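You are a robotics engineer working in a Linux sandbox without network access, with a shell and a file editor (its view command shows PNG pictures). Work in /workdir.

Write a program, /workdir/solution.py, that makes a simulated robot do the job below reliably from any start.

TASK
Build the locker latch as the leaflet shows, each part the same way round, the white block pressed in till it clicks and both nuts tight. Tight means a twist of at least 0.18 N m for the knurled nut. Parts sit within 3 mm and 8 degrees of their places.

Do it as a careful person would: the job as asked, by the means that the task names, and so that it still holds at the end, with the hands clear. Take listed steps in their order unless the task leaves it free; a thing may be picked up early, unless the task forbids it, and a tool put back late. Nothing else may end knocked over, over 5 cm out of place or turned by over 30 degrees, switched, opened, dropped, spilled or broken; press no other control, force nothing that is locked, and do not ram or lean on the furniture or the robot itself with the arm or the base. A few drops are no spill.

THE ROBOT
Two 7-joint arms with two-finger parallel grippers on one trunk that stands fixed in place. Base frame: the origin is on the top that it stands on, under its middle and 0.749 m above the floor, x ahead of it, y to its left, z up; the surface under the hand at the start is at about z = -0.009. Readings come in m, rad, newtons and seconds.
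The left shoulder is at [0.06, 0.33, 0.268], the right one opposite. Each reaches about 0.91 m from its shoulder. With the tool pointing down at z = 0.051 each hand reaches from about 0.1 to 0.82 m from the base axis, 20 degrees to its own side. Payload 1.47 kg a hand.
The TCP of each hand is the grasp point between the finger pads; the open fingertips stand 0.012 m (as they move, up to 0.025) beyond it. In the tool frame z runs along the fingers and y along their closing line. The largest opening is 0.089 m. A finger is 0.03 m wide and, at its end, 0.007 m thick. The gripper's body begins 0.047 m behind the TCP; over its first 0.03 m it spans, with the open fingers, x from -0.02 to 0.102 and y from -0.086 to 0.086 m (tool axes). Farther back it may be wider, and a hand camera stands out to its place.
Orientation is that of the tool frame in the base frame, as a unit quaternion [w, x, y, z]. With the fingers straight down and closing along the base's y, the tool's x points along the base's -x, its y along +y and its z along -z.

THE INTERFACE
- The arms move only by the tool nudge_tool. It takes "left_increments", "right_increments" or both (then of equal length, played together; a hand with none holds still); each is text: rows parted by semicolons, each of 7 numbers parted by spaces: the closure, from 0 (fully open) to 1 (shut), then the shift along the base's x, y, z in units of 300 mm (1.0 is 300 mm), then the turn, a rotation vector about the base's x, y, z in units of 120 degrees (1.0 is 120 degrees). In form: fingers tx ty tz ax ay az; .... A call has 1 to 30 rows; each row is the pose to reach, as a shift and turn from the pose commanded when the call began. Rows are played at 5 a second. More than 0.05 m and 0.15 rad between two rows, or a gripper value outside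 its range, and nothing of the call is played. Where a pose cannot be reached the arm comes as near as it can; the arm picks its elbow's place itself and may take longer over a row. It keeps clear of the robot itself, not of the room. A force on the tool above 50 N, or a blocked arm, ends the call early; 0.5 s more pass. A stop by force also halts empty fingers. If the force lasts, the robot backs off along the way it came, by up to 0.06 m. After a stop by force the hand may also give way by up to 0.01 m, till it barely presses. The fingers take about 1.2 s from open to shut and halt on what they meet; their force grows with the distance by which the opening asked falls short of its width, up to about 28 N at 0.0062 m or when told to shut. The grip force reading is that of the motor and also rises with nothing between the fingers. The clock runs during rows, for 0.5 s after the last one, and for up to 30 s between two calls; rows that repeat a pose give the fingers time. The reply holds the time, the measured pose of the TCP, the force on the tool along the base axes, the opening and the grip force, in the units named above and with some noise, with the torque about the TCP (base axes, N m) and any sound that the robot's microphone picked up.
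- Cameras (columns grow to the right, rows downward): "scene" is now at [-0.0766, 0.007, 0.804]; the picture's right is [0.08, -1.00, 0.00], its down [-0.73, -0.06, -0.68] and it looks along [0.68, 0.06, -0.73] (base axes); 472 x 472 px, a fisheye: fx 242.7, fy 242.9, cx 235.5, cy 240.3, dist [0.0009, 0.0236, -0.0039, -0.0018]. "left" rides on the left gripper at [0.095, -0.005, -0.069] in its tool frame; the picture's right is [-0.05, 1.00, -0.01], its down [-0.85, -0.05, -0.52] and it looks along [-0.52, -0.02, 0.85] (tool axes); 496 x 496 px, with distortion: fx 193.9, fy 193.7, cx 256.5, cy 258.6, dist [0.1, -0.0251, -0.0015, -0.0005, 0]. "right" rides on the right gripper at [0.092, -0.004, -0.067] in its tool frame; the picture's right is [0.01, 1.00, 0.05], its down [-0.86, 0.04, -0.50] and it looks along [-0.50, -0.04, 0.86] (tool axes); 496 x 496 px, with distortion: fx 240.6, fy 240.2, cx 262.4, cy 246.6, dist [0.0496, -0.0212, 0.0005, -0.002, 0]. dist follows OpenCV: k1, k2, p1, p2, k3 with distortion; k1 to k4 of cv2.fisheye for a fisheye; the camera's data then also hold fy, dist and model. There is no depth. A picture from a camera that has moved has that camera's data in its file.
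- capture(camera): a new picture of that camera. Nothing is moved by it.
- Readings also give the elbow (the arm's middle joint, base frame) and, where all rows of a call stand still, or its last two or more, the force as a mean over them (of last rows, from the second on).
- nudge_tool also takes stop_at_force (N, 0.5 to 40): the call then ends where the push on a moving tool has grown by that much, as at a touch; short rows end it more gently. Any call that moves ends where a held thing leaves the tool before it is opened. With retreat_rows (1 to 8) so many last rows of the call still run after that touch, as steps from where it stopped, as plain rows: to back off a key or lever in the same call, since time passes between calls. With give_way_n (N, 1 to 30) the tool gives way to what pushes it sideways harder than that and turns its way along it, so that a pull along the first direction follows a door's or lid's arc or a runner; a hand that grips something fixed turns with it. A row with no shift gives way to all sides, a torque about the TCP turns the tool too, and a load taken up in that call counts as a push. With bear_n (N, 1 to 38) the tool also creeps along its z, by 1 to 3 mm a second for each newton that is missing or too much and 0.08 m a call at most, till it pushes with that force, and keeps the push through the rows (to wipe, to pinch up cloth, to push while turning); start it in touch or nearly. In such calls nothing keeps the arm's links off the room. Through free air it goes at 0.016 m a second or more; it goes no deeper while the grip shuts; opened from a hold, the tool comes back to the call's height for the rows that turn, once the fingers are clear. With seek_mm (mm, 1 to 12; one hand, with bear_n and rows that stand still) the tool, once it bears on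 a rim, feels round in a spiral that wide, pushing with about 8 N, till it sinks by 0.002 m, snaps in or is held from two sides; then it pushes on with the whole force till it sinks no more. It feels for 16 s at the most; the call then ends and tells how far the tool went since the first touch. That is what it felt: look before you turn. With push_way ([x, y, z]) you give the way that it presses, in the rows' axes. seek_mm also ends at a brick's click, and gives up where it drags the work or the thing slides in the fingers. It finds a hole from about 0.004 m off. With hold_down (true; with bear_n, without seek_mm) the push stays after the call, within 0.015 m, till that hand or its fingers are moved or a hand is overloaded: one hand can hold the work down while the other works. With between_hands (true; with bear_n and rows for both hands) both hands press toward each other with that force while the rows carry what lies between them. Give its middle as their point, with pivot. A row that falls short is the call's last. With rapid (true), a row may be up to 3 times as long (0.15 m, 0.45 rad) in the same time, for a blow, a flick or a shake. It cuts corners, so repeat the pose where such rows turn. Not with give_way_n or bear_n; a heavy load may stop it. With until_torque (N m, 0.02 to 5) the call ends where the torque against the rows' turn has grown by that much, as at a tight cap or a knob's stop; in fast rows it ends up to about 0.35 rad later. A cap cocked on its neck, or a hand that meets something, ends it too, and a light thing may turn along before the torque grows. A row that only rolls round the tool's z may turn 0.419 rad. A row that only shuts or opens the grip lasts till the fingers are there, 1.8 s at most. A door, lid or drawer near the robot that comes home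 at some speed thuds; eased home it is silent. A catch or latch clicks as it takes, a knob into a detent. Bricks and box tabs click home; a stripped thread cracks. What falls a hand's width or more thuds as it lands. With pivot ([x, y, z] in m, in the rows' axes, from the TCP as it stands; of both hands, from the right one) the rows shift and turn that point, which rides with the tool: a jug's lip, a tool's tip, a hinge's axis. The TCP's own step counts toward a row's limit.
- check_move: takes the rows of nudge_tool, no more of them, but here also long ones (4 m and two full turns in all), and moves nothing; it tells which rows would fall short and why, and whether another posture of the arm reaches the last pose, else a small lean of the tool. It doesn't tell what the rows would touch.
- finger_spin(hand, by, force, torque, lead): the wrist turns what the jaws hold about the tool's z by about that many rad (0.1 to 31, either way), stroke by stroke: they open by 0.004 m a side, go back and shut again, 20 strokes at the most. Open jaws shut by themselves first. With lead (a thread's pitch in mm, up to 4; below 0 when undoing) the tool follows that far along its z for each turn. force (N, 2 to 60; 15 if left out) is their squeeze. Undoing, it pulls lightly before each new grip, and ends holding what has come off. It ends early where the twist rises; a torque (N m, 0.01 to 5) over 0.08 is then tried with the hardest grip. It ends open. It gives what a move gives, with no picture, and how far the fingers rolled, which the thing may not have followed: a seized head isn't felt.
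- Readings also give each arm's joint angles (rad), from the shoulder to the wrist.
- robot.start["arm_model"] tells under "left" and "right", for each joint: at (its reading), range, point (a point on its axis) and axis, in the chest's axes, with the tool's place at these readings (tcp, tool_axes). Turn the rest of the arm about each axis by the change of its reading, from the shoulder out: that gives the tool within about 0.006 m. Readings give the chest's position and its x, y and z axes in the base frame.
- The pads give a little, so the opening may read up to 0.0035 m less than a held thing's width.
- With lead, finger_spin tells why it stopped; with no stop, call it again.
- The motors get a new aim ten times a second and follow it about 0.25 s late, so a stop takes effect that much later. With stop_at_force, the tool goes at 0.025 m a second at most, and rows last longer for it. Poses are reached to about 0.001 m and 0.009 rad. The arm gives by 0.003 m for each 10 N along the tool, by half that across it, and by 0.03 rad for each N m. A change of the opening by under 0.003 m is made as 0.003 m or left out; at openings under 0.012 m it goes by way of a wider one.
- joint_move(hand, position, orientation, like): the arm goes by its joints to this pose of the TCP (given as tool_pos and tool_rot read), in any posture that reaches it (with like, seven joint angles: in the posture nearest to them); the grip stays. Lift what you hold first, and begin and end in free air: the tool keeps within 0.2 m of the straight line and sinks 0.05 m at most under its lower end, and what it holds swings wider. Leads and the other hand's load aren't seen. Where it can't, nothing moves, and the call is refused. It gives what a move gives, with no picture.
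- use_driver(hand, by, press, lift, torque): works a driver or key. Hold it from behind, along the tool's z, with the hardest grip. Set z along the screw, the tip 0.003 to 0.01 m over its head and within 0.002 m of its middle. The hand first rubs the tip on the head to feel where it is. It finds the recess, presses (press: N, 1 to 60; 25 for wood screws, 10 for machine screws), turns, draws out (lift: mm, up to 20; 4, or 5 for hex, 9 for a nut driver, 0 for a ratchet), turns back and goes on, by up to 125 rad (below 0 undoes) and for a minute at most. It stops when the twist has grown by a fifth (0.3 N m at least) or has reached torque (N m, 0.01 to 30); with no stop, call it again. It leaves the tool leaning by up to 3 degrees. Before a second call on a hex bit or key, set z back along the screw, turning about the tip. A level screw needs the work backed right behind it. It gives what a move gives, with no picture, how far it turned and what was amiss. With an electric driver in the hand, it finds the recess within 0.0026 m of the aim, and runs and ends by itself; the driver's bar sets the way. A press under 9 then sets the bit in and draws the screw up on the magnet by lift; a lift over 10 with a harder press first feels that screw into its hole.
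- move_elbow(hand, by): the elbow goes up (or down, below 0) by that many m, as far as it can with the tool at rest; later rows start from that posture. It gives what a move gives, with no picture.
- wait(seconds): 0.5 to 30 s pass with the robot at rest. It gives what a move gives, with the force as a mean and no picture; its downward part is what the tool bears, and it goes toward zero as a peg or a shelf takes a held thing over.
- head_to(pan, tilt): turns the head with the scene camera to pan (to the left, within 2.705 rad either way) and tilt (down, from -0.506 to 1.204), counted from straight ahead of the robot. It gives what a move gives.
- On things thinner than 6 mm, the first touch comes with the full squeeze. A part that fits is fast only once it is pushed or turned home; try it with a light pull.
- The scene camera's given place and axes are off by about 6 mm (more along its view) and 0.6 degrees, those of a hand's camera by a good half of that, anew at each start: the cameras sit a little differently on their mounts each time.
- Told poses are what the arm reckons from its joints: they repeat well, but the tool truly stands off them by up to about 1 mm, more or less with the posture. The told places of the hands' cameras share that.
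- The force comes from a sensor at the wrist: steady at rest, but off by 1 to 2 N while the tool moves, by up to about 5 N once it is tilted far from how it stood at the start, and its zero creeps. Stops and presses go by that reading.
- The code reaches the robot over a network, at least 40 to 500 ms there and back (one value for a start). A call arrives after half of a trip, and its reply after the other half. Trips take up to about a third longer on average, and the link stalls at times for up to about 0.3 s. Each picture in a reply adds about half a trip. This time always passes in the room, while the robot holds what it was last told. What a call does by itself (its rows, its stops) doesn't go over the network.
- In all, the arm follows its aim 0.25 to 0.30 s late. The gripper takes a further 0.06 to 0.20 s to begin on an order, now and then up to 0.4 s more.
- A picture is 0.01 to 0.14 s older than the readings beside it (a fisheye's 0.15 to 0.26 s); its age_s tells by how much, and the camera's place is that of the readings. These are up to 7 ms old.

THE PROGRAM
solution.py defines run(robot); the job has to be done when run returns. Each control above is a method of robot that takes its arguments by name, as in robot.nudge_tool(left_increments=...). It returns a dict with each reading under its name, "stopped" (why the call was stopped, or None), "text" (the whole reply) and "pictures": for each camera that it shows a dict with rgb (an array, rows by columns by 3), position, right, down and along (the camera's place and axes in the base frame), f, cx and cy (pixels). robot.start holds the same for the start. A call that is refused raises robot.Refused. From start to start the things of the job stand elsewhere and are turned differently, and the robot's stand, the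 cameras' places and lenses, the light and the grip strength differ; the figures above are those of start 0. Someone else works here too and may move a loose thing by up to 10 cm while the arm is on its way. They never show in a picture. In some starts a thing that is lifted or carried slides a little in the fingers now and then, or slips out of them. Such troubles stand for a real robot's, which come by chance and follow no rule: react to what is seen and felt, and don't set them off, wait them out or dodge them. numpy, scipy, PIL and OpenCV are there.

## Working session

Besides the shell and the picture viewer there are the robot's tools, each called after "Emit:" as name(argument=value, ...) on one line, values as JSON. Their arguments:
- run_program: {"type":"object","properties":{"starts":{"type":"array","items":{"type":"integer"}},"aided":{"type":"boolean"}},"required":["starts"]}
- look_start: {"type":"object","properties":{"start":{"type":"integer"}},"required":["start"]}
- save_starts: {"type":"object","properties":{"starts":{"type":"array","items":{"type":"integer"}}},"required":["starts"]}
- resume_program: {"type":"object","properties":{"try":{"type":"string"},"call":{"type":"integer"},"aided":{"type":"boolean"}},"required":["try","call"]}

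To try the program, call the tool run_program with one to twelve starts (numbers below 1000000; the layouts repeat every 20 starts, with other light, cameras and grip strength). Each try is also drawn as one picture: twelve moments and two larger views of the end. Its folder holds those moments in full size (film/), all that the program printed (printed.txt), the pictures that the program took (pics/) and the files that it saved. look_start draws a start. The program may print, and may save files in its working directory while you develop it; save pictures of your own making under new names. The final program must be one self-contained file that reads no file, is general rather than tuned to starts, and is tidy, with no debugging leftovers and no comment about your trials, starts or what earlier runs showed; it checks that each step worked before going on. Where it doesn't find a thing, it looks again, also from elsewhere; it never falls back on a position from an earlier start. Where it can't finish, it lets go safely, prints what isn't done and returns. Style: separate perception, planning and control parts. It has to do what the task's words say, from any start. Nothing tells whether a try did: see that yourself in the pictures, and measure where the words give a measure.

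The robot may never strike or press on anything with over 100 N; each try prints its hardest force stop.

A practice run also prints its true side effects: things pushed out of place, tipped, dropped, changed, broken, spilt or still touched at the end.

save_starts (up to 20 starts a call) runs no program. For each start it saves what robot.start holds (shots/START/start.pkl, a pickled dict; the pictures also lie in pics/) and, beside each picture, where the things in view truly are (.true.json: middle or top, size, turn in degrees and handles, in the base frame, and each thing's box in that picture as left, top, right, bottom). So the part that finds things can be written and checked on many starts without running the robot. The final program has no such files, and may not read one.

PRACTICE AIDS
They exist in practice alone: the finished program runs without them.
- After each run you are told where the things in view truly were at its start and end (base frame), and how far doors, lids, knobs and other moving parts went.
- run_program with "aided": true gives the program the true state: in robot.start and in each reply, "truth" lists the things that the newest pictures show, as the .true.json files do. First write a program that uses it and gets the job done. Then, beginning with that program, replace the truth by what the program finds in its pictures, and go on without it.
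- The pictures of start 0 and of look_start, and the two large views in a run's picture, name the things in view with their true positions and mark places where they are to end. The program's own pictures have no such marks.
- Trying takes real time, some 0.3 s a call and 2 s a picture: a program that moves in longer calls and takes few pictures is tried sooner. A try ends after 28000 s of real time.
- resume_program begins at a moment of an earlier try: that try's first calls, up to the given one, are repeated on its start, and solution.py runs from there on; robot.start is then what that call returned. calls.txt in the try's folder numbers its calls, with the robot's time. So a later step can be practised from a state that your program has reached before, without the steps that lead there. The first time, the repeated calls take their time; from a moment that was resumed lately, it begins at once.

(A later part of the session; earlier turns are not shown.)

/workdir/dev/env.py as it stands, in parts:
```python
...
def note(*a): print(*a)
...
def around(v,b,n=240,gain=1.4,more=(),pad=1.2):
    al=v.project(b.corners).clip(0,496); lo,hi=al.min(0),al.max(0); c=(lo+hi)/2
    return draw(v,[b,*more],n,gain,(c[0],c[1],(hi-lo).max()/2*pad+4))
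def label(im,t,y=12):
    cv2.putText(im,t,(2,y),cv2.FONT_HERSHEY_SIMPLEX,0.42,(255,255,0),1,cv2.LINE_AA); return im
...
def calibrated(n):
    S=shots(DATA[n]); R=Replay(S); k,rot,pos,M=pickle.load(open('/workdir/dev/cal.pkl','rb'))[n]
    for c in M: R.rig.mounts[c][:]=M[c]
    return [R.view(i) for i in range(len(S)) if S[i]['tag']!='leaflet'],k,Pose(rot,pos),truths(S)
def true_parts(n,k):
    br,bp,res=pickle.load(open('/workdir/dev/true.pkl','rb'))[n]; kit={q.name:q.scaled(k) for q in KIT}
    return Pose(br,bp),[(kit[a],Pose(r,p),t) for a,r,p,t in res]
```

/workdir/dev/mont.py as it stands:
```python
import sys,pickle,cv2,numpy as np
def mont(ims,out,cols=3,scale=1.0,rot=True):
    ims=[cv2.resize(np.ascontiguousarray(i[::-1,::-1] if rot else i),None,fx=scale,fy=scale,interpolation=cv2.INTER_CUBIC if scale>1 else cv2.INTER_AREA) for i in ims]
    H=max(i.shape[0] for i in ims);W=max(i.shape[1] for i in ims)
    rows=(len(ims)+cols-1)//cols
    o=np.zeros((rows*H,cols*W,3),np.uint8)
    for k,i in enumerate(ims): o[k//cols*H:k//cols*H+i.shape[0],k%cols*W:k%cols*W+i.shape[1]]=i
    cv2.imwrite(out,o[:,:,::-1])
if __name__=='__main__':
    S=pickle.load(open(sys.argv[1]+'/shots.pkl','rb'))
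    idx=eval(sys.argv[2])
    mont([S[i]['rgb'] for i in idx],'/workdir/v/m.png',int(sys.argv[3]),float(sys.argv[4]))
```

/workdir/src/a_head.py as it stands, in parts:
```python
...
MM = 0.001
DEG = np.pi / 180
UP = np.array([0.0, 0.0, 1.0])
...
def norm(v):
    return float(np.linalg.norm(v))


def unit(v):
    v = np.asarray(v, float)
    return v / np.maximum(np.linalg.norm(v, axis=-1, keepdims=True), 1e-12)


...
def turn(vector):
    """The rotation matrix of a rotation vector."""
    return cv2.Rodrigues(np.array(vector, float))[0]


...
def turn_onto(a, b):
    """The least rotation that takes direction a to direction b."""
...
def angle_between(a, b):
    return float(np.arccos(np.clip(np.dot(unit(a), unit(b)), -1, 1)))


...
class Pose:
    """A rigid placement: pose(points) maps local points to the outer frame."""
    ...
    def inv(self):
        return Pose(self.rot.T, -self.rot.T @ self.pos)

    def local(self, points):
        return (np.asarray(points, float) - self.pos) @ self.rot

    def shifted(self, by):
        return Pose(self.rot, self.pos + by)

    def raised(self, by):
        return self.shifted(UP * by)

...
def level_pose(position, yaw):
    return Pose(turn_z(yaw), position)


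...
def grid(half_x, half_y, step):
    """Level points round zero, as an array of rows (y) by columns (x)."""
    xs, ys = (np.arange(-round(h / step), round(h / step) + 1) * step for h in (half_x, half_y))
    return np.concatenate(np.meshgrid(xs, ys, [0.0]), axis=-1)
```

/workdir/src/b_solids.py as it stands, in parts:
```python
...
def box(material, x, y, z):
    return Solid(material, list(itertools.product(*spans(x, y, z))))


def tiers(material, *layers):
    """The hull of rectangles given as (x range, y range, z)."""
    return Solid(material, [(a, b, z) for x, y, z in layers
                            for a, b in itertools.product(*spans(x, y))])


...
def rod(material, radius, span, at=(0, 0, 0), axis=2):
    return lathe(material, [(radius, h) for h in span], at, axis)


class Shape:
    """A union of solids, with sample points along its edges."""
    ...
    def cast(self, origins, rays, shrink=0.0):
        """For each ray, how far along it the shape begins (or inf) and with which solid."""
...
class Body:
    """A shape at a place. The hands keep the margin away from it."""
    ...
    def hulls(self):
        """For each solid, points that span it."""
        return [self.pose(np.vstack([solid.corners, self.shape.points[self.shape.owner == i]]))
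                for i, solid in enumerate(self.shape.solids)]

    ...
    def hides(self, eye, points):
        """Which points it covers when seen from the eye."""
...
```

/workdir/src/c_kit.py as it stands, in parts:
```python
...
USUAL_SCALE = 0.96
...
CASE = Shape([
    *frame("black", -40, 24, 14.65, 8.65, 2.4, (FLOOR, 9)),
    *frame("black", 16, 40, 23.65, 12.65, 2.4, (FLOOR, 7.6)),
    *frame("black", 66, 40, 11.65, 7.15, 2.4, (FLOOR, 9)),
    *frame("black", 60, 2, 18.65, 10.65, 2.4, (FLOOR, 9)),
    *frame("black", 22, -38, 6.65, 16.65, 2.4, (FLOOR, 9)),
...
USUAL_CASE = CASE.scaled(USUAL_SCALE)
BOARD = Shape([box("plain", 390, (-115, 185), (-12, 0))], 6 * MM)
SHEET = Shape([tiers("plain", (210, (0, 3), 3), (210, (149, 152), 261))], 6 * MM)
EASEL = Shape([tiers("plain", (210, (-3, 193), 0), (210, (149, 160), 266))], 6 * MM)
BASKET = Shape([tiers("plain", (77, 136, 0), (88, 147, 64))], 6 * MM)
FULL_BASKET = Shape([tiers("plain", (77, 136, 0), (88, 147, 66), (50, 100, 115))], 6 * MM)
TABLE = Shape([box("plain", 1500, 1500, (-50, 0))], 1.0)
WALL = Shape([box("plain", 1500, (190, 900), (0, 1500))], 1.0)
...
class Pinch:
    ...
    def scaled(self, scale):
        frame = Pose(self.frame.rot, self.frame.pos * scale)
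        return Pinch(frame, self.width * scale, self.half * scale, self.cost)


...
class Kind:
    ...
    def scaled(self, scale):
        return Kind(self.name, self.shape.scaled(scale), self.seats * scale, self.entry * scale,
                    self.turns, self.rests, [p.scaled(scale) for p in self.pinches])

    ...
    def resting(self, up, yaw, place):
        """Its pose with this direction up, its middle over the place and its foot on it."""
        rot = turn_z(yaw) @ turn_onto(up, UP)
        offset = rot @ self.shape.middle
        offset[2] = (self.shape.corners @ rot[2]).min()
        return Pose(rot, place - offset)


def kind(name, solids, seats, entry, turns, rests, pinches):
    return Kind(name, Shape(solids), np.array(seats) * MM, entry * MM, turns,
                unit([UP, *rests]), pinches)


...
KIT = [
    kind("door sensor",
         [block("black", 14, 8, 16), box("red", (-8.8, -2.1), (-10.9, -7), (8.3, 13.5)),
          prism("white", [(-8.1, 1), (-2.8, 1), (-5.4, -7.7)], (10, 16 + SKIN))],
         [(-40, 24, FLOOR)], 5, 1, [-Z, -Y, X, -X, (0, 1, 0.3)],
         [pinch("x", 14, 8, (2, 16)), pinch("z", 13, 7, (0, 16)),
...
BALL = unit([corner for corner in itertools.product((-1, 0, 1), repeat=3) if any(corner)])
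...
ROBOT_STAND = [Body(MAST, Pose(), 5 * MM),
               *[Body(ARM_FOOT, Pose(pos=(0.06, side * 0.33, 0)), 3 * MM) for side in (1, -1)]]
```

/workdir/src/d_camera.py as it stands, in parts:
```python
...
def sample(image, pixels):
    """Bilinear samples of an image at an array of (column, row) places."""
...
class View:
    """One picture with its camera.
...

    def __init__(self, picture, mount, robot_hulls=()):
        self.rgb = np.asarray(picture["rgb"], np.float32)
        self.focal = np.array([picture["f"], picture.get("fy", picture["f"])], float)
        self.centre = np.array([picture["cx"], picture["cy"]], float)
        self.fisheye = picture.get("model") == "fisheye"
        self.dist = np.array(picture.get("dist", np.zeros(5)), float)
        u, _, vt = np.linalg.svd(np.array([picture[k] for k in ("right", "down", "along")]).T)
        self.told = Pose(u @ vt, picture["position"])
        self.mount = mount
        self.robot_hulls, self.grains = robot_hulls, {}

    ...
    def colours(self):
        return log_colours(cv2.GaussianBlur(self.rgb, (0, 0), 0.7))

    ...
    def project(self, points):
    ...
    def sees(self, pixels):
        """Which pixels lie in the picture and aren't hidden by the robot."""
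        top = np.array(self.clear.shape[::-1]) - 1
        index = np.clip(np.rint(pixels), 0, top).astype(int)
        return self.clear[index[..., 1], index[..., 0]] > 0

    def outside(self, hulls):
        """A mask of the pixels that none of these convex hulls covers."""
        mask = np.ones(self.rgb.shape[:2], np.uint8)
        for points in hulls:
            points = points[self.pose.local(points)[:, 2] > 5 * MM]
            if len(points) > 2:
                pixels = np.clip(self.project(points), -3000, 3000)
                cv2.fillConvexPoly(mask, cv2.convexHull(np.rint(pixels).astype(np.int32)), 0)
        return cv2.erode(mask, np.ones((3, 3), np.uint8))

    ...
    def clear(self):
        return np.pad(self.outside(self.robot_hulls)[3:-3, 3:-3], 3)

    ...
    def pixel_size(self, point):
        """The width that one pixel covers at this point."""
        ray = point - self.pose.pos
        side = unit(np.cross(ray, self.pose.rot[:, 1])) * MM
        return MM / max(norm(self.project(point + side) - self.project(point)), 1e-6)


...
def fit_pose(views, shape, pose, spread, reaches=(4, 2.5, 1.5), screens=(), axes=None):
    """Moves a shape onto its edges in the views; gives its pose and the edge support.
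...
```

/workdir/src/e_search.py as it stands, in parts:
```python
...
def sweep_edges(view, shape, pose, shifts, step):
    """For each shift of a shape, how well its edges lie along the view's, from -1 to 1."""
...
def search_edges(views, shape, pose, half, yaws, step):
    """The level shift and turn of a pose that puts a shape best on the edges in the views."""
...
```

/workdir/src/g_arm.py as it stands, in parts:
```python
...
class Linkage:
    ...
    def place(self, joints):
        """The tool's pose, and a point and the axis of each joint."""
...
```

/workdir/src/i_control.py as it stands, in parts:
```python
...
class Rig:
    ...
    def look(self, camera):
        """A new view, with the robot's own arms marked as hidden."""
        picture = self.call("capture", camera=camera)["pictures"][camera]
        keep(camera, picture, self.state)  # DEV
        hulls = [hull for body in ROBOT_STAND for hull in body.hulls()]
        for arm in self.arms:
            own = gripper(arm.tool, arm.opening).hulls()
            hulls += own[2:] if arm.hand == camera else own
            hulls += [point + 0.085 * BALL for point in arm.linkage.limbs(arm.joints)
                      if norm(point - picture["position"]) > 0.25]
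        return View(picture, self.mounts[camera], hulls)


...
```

View /workdir/v/a.png

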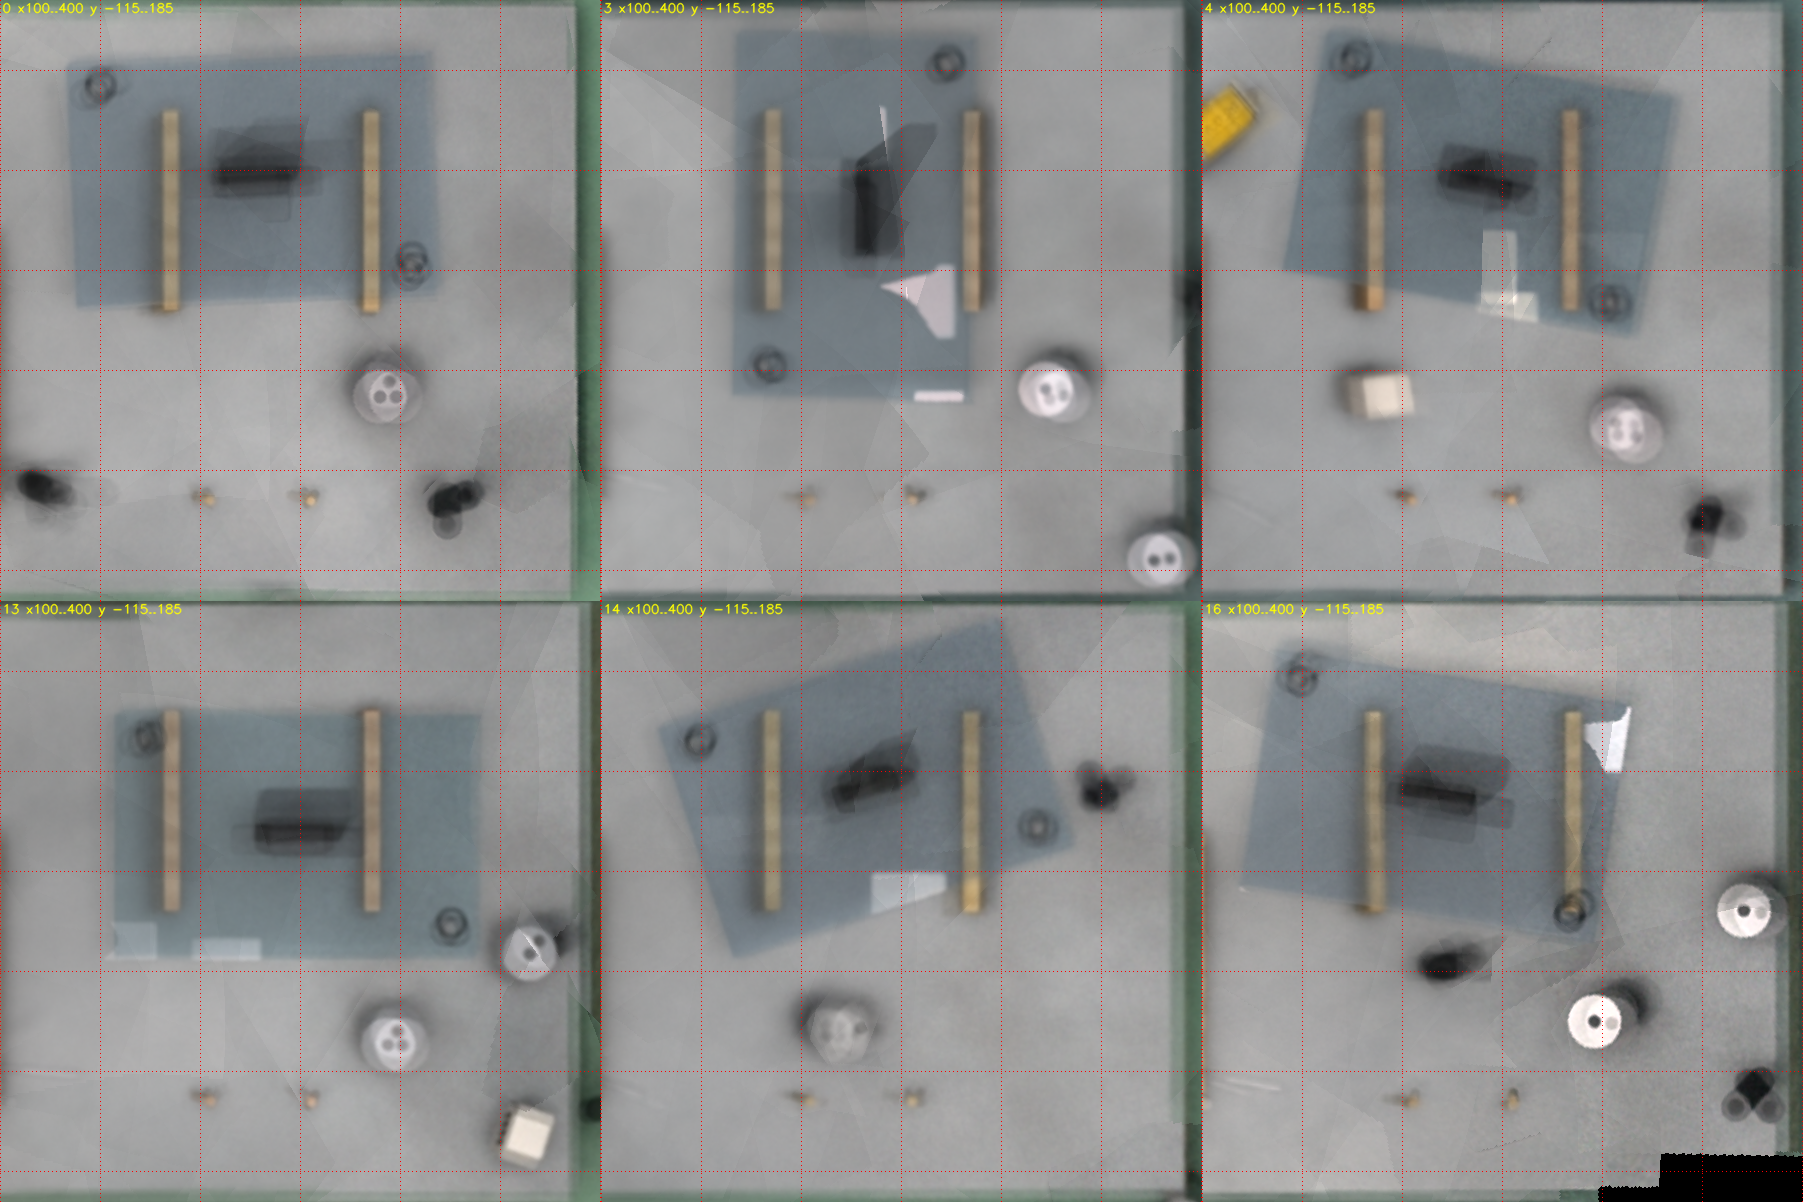

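```bash
cd /workdir && python3 - <<'E'
p='src/c_kit.py'; s=open(p).read()
s=s.replace('''SHEET = Shape(''','''FITTINGS = Shape([*[box("wood", (x - 4, x + 4), (30, 130), (0, 8)) for x in (185, 285)],
                  *[rod("wood", 2.5, (0, 8), (x, -63, 0)) for x in (204, 256)]], 2 * MM)
SHEET = Shape(''')
s=s.replace('BASKET = Shape([tiers("plain", (77, 136, 0), (88, 147, 64))], 6 * MM)','BASKET = Shape([tiers("any", (77, 136, 0), (88, 147, 64))], 6 * MM)')
open(p,'w').write(s)
E
cat > src/e2_colour.py <<'E'


# =============================================================================
# Perception: recognising parts by their colours and edges
# =============================================================================

# Ranges of log brightness, saturation and hue (degrees), all against the board's grey.
MATERIALS = {
    "red": ((-3, 3), (0.3, 9), (8, 44)),
    "orange": ((-3, 3), (0.33, 9), (41, 69)),
    "brass": ((-3, 3), (0.36, 9), (64, 100)),
    "yellow": ((-3, 3), (0.45, 9), (68, 95)),
    "green": ((-3, -0.2), (0.24, 9), (150, 220)),
    "blue": ((-3, 3), (0.28, 9), (212, 270)),
    "glass": ((-0.8, 0.3), (0.045, 0.25), (180, 265)),
    "white": ((-0.6, 3), (0.035, 0.2), (25, 110)),
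    "steel": ((-1.0, 3), (-1, 0.075), (-360, 360)),
    "black": ((-9, -0.5), (-1, 0.17), (-360, 360)),
    "hole": ((-9, -0.45), (-1, 9), (-360, 360)),
}
LAYERS = [*MATERIALS, "any", "outside", "plain"]


def within(values, low, high, softness):
    return np.clip(0.5 + np.minimum(values - low, high - values) / softness, 0, 1)


def weigh_materials(view, grey, table_colour, board):
    """For each layer and pixel, from -100 to 100, how the pixel speaks for that material."""
    bare = np.float32(view.outside(board.hulls()))[..., None] * np.float32(table_colour - grey)
    tint = view.colours - np.float32(grey)
    light = cv2.resize((tint - bare)[..., 0] * view.clear, None, fx=0.25, fy=0.25)
    light = cv2.medianBlur(np.uint8(np.clip(light, -0.3, 0.3) * 400 + 128), 45)
    tint[..., 0] -= cv2.resize(np.float32(light) - 128, tint.shape[1::-1]) / 400
    contrast = tint - bare
    shade = np.maximum(contrast[..., 0] / 0.2, -contrast[..., 0] / 0.45)
    hue_change = np.linalg.norm(cv2.GaussianBlur(contrast[..., 1:], (0, 0), 0.8), axis=2)
    odd = within(np.hypot(shade, hue_change / (0.06 + 0.2 * np.abs(bare[..., 1]))), 1, 1e3, 0.8)
    saturation, hue = cv2.cartToPolar(tint[..., 1], tint[..., 2], angleInDegrees=True)
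    layers = []
    for brightness, strength, (first, last) in MATERIALS.values():
        middle, half = (first + last) / 2, (last - first) / 2
        fit = (within(tint[..., 0], *brightness, 0.3)
               * within(saturation, *strength, 0.02 + 0.3 * saturation)
               * within((hue - middle + 180) % 360 - 180, -half, half, 10))
        layers.append(fit * odd - (1 - fit))
    return np.int8(np.array([*layers, 2 * odd - 1, -odd, 0 * odd]) * (100 * view.clear))


def sweep_colours(view, shape, pose, shifts):
    """For each shift of a shape, how well its materials match the view's colours, up to 1."""
    eye, middle = view.pose.pos, pose(shape.middle)
    cells = grid(1.15, 1.15, 1 / 11) * shape.radius
    points = Pose(turn_onto(UP, unit(eye - middle)), middle)(cells).reshape(-1, 3)
    distance, solid = shape.cast(pose.local(eye), (points - eye) @ pose.rot)
    inside = np.isfinite(distance)
    layer = np.array([LAYERS.index(material) for material in shape.materials])[solid]
    layer[~inside] = LAYERS.index("outside")
    pixels = view.project(points)
    used = ndimage.binary_dilation(inside.reshape(cells.shape[:2]), iterations=2).ravel()
    used &= view.sees(pixels) & (layer != LAYERS.index("plain"))
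    layer, inside = layer[used], inside[used]
    weights = np.bincount(layer, minlength=1)[layer] ** -0.4
    moved = pixels[used] + (view.project(middle + shifts) - view.project(middle))[:, None]
    moved = np.clip(moved + 0.5, 0, min(view.clear.shape) - 1).astype(int)
    total = view.materials[layer, moved[..., 1], moved[..., 0]] @ weights
    return total / (100 * weights[inside].sum() + 1)


def likeness(views, shape, pose, shifts):
    """The best score of a shape over these shifts, and its pose there."""
    scores = np.mean([sweep_colours(view, shape, pose, shifts) + sweep_edges(view, shape, pose, shifts, 2 * MM)
                      for view in views], axis=0)
    return scores.max(), pose.shifted(shifts[scores.argmax()])


def best_of(trials, count=1):
    return sorted(trials, key=lambda trial: -trial[0])[:count]


def climb(views, shape, pose):
    """Tips and shifts a shape step by step for as long as it looks more alike."""
    shifts = np.array(list(itertools.product(np.arange(-2, 3) * 1.5 * MM, repeat=3)))
    score, pose = likeness(views, shape, pose, shifts)
    for angle in np.array([6, 6, 6, 4, 4, 2]) * MM / shape.radius:
        pivot = Pose(pos=pose(shape.middle))
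        tipped = [pivot @ Pose(turn(axis * angle)) @ pivot.inv() @ pose for axis in (X, -X, Y, -Y, Z, -Z)]
        [(score, pose)] = best_of([(score, pose), *(likeness(views, shape, p, shifts) for p in tipped)])
    return pose


def settle(views, shape, pose, spread, screens=()):
    """Fits a shape to the edges; gives its score, up to 2, and its pose."""
    pose, support = fit_pose(views, shape, pose, spread, screens=screens)
    return support + np.mean([sweep_colours(view, shape, pose, np.zeros((1, 3))) for view in views]), pose


LEVEL = np.array([2 * MM, 2 * MM, 0.7 * MM, 0.003, 0.003, 0.1])
TIPPED = np.array([2 * MM, 2 * MM, 2 * MM, 0.1, 0.1, 0.1])


def recognise(views, kind, place, levels):
    """The score and pose of a part near a place, on whatever face it lies or leans."""
    shape = kind.shape
    across = grid(*[5 * MM + 0.15 * shape.radius] * 2, 2 * MM + 0.01 * shape.radius).reshape(-1, 3)
    shifts = np.vstack([across + UP * level for level in levels])
    trials = []
    for up in kind.rests:
        span = 2 * np.pi / (kind.turns if abs(up[2]) > 0.999 else 1)
        for yaw in np.arange(0, span, min(20 * DEG, 8 * MM / shape.radius)):
            trials.append(likeness(views[:2], shape, kind.resting(up, yaw, place * [1, 1, 0]), shifts))
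    trials = best_of(trials, 4)
    [(score, pose)] = best_of(settle(views, shape, start, LEVEL) for _, start in trials)
    if score > 0.3 and (len(levels) > 1 or score < 1):
        leaning = [settle(views, shape, climb(views, shape, start), TIPPED) for _, start in trials[:3]]
        [(score, pose)] = best_of([(score, pose), *((value - 0.08, p) for value, p in leaning)])
    return score, pose
E
cat > src/f_scene.py <<'E'


# =============================================================================
# Perception: what is known of the bench
# =============================================================================

@dataclass(eq=False)
class Part:
    """One part of the kit. Its pose is None while it is held or lost."""
    kind: Kind
    pose: Pose = None
    seat: int = None

    @property
    def body(self):
        return Body(self.kind.shape, self.pose)


class Scene:
    """The board with the case, the things round it and the loose parts."""

    def __init__(self, case_pose):
        self.parts, self.colours, self.basket = [], {}, None
        self.set_board(USUAL_SCALE, case_pose)
        self.case = Body(USUAL_CASE, case_pose)
        self.leaflet = Body(EASEL, self.table.pose @ Pose(pos=(0, 0.2, 0)), 0.03)

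    def set_board(self, scale, pose):
        self.board, self.fittings = (Body(shape.scaled(scale), pose) for shape in (BOARD, FITTINGS))
        self.table = Body(TABLE, pose.raised(-self.board.shape.size[2]))

    def furniture(self):
        """The tall things that stand about."""
        wall = Body(WALL, self.leaflet.pose, 0.02)
        return [body for body in (self.leaflet, wall, self.basket, *ROBOT_STAND) if body]

    def obstacles(self, but=None):
        parts = [part.body for part in self.parts if part.pose and part is not but]
        return [self.table, self.board, self.fittings, self.case, *self.furniture(), *parts]

    def ground(self, points):
        """The height of the table, the board or its fittings under each point."""
        above = points * [1, 1, 0] + UP
        return 1 - np.min([body.shape.cast(body.pose.local(above), -UP[None])[0]
                           for body in (self.table, self.board, self.fittings)], axis=0)

    def levels(self, place, radius):
        """The heights on which a thing of this radius may rest at a place."""
        return np.unique(self.ground(place + grid(radius, radius, 3 * MM).reshape(-1, 3)).round(4))

    def measure(self, views, scale, case_pose):
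        """Takes over the calibration, and finds the board, the leaflet and the bench's colours."""
        self.case = Body(CASE.scaled(scale), case_pose)
        self.set_board(scale, fit_pose(views, BOARD.scaled(scale), case_pose, [2 * MM, 2 * MM, 0, 0, 0, 0.01])[0])
        kinds = [kind.scaled(scale) for kind in KIT]
        self.parts = [Part(kind) for kind in kinds for _ in kind.seats]
        patches = (self.board.pose(grid(0.35, 0.13, 5 * MM) + [0, 0.033, 0]),
                   self.table.pose(grid(0.2, 0.04, 5 * MM) - [0, 0.16, 0]))
        for camera in {view.camera for view in views}:
            self.colours[camera] = [
                np.median(np.vstack([view.colours_at(patch) for view in views if view.camera == camera]), axis=0)
                for patch in patches]

    def read(self, view):
        """Adds to a view what its colours tell."""
        view.materials = weigh_materials(view, *self.colours[view.camera], self.board)
        return view

    def find_leaflet(self, views, half, step, margin):
        pose = search_edges(views, SHEET, self.leaflet.pose, half, np.linspace(-1.2, 1.2, 9) * half[1] / 0.5, step)
        pose, support = fit_pose(views, SHEET, pose, [step, step, MM, 0, 0, 0.02])
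        note("leaflet", pose.pos * 1000, pose.yaw / DEG, support)  # DEV
        self.leaflet = Body(EASEL, pose, margin)

    def find_basket(self, views):
        """Looks for a basket beyond either end of the board."""
        trials = []
        for end, scale, yaw in itertools.product((-1, 1), (0.93, 1, 1.07), np.arange(-9, 10, 3) * DEG):
            shape = BASKET.scaled(scale)
            pose = self.table.pose @ level_pose((end * 0.52, 0.05, 0), yaw)
            facing = [view for view in views if view.sees(view.project(pose(shape.points))).mean() > 0.3]
            if facing:
                shifts = grid(0.05, 0.12, 6 * MM).reshape(-1, 3) @ pose.rot.T
                trials.append((*likeness(facing, shape, pose, shifts), scale, facing))
        for _, pose, scale, facing in best_of(trials):
            score, pose = settle(facing, BASKET.scaled(scale), pose, [4 * MM, 4 * MM, 0, 0, 0, 0.02])
            note("basket", pose.pos * 1000, pose.yaw / DEG, scale, score, len(facing))  # DEV
            self.basket = Body(FULL_BASKET.scaled(scale), pose, 6 * MM) if score > 0.3 else None

    def open_views(self, views, place, radius, count):
        """The views that show a place best, from different sides."""
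        points = place + radius * BALL * [1, 1, 0.3]
        worth = {}
        for view in views:
            shown = view.sees(view.project(points))
            for body in self.furniture() if shown.mean() > 0.6 else ():
                shown &= ~body.hides(view.pose.pos, points)
            if shown.mean() > 0.6:
                worth[view] = shown.mean() ** 2 * unit(view.pose.pos - place)[2] ** 0.5 / view.pixel_size(place)
        chosen = []
        while worth and len(chosen) < count:
            chosen.append(max(worth, key=worth.get))
            del worth[chosen[-1]]
            for view in worth:
                worth[view] *= min(0.6 + angle_between(view.pose.pos - place, chosen[-1].pose.pos - place), 1)
        return chosen

    def material_map(self, views):
        """A plan of the bench: its cells, and for each layer how much of it they show."""
        cells = self.board.pose(grid(0.52, 0.28, 3 * MM) - [0, 0.03, 0])
        points = cells.reshape(-1, 3)
        points[:, 2] = self.ground(points) + 9 * MM
        total, count = np.zeros((len(LAYERS), len(points)), np.float32), np.zeros(len(points), np.float32)
        for view in views:
            pixels = view.project(points)
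            column, row = np.clip(pixels + 0.5, 0, min(view.clear.shape) - 1).astype(int).T
            shown = view.sees(pixels)
            for body in self.furniture():
                shown[shown] = ~body.hides(view.pose.pos, points[shown])
            weight = shown * (0.3 / np.linalg.norm(points - view.pose.pos, axis=1)) ** 3
            total += np.maximum(view.materials[:, row, column], 0) * np.float32(weight / 100)
            count += weight
        return cells, (total / (count + 0.05)).reshape(-1, *cells.shape[:2])

    def likely_places(self, kind, cells, layers):
        """The places of the plan that have the most of a part's materials."""
        width = kind.shape.radius / (3 * MM) / 3
        heat = sum(np.sqrt(np.maximum(cv2.GaussianBlur(layer, (0, 0), width)
                                      - 1.5 * cv2.GaussianBlur(layer, (0, 0), 3 * width), 0) + 0.003)
                   for name, layer in zip(LAYERS, layers) if name in kind.shape.materials)
        peaks = (heat == ndimage.maximum_filter(heat, int(5 * width))) & (heat > np.median(heat) + 0.2)
        return cells[peaks][np.argsort(-heat[peaks])]
E
python3 - <<'E'
p='/workdir/src/d_camera.py'; s=open(p).read()
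s=s.replace("def __init__(self, picture, mount, robot_hulls=()):\n","def __init__(self, camera, picture, mount, robot_hulls):\n        self.camera, self.materials = camera, None\n")
s=s.replace('''    def outside(self, hulls):''','''    def colours_at(self, points):
        pixels = self.project(points)
        return sample(self.colours, pixels)[self.sees(pixels)]

    def outside(self, hulls):''')
open(p,'w').write(s)
p='/workdir/src/i_control.py'; s=open(p).read()
s=s.replace("View(picture, self","View(camera, picture, self")
open(p,'w').write(s)
E
mv src/e_search.py src/e1_search.py
cat > dev/t_map.py <<'E'
exec(open('/workdir/dev/env.py').read())
ims=[]
for n in map(int,sys.argv[1:]):
    V,k,C,T=calibrated(n); B,P=true_parts(n,k); t=time.time(); TT={u['name']:u for u in T}
    sc=Scene(C); sc.find_leaflet(V[:1],(.2,.06),6*MM,.03); sc.measure(V,k,C); sc.find_leaflet(V[1:],(.02,.02),4*MM,.006); t1=time.time()
    for v in V: sc.read(v)
    t2=time.time(); sc.find_basket(V); b=TT['returns basket']; print('  basket err',B.rot.T@(sc.basket.pose.pos-b['centre'])*1000,sc.basket.pose.yaw/DEG-b['yaw'],b['size']); t3=time.time()
    cells,L=sc.material_map(V[1:]); print(n,'times',t1-t,t2-t1,t3-t2,time.time()-t3)
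    for q in {p.kind for p in sc.parts}:
        pl=sc.likely_places(q,cells,L); r=[]
        for q2,p,_ in P:
            if q2.name==q.name: d=np.linalg.norm((pl-p(q.shape.middle))[:,:2],axis=1); r.append((int(d.argmin()),round(d.min()*1000)))
        print('   ',q.name,len(pl),r,end=';')
    print()
    col=np.array([(255,0,0),(255,128,0),(90,70,0),(160,160,0),(0,255,0),(0,0,255),(0,120,160),(255,255,255),(120,120,120),(200,0,200),(50,0,50)])
    ims.append(np.clip(np.einsum('mhw,mc->hwc',L[:11],col),0,255).astype(np.uint8)[::-1].copy())
mont(ims,'/workdir/v/a.png',2,2.5,False)
E
python3 dev/t_map.py 0 5 14 16
```

```text
leaflet [507.48  79.95  -9.16] -102.25396658348528 0.9450570682154393
leaflet [508.19  77.97  -6.96] -103.37687002138145 0.807527510631639
basket [506.69 566.39  -9.59] -96.93331824528249 0.93 0.8907554135288305 3
  basket err [ 24.84  -6.75 -30.59] 6.066681754717507 [0.175, 0.294, 0.06]
0 times 1.3776936531066895 1.219294786453247 1.7949213981628418 0.5482916831970215
    terminal block 56 [(0, 7)];    door sensor 53 [(1, 4)];    relay circuit 13 [(0, 7)];    knurled nut 77 [(6, 8), (14, 2)];    solenoid 17 [(1, 9)];    latch pawl 2 [(0, 7)];    latch claw 2 [(0, 2)];    spacer 92 [(1, 2), (0, 1)];    latch cover 7 [(0, 10)];    door ejector 18 [(0, 6)];    brass bush 85 [(0, 3), (1, 3)];
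leaflet [514.32  54.54  -4.  ] -102.36875777152778 0.7711820916598027
leaflet [503.59  64.01  -1.65] -104.63579192393412 0.8665581636012848
basket [510.73 562.28  -4.38] -106.11110924122065 0.93 0.9534404171342696 3
  basket err [ 18.17  -4.2  -34.38] -3.111109241220646 [0.175, 0.283, 0.069]
5 times 1.293652057647705 1.1141908168792725 1.5346770286560059 0.4678325653076172
    solenoid 18 [(0, 4)];    door sensor 48 [(0, 3)];    terminal block 59 [(4, 2)];    door ejector 20 [(0, 5)];    latch claw 2 [(0, 2)];    knurled nut 90 [(4, 9), (34, 12)];    relay circuit 15 [(0, 7)];    brass bush 96 [(1, 1), (0, 1)];    latch pawl 2 [(1, 9)];    latch cover 5 [(0, 9)];    spacer 106 [(1, 2), (0, 2)];
leaflet [521.35  10.46  -5.51] -82.56828718954621 0.9562016290385659
leaflet [525.95   6.74  -2.1 ] -81.33198319264734 0.934030628032342
basket [340.96 484.49  -4.53] -81.44779304308862 1.07 1.0941439553897023 5
  basket err [ -0.1   -4.07 -35.53] -0.4477930430886232 [0.192, 0.324, 0.07]
14 times 1.2980587482452393 1.1335911750793457 1.8234219551086426 0.49912214279174805
    latch cover 4 [(0, 5)];    door sensor 64 [(0, 3)];    brass bush 90 [(1, 2), (0, 6)];    latch pawl 2 [(0, 7)];    spacer 106 [(0, 1), (3, 2)];    knurled nut 87 [(8, 3), (5, 18)];    relay circuit 16 [(0, 3)];    door ejector 15 [(0, 5)];    terminal block 69 [(0, 1)];    latch claw 2 [(0, 2)];    solenoid 15 [(1, 5)];
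leaflet [441.21  79.8   -4.19] -87.58998335885832 0.8294728489184524
leaflet [442.7   74.95  -2.01] -88.23440399219062 0.7249526170241188
basket [324.05 528.74  -4.74] -89.02480983746244 1 0.907765310187899 4
  basket err [  5.26  -0.05 -32.74] -0.02480983746244192 [0.166, 0.291, 0.065]
16 times 1.3007240295410156 1.106370449066162 1.7233359813690186 0.5151748657226562
    relay circuit 7 [(0, 8)];    latch claw 1 [(0, 2)];    spacer 120 [(0, 1), (1, 2)];    latch cover 6 [(0, 7)];    terminal block 79 [(0, 2)];    brass bush 99 [(0, 4), (1, 3)];    solenoid 16 [(1, 5)];    door sensor 65 [(4, 5)];    latch pawl 2 [(0, 4)];    knurled nut 101 [(49, 5), (1, 13)];    door ejector 20 [(0, 6)];
```

View /workdir/v/a.png

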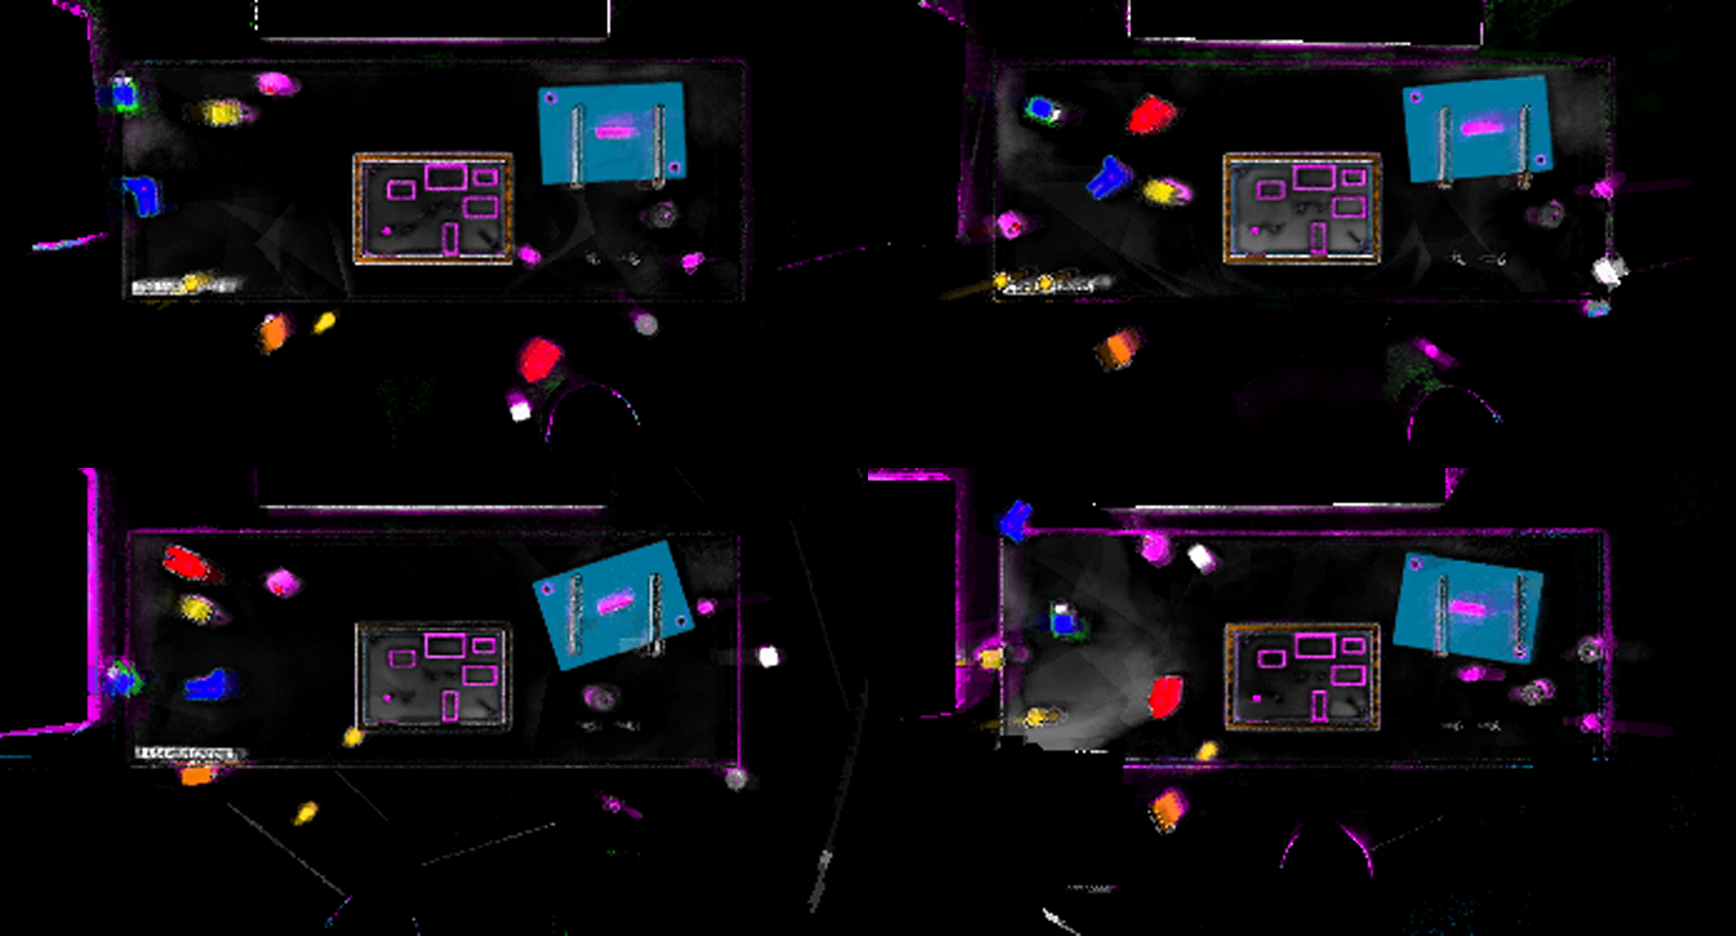

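```bash
cd /workdir && cat > /tmp/a.py <<'E'
exec(open('/workdir/dev/env.py').read())
ims=[]
for n in (0,5,14,13):
    V,k,C,T=calibrated(n); b={u['name']:u for u in T}['returns basket']; sx,sy,h=np.array(b['size'])*[500,500,1000]
    B=Body(Shape([tiers('any',(sx-11,sy-11,0),(sx,sy,h))],4*MM),level_pose([*b['centre'][:2],b['foot_top_z'][0]],b['yaw']*DEG))
    W=sorted(V[1:],key=lambda v:-v.sees(v.project(B.pose(B.shape.points))).mean())[:2]
    for v in [V[0]]+W: ims.append(label(around(v,B,450,1.8,pad=1.05),f'{n} {v.i}'))
mont(ims,'/workdir/v/a.png',3,1.0,False)
E
python3 /tmp/a.py
```

```text
(no output)
```

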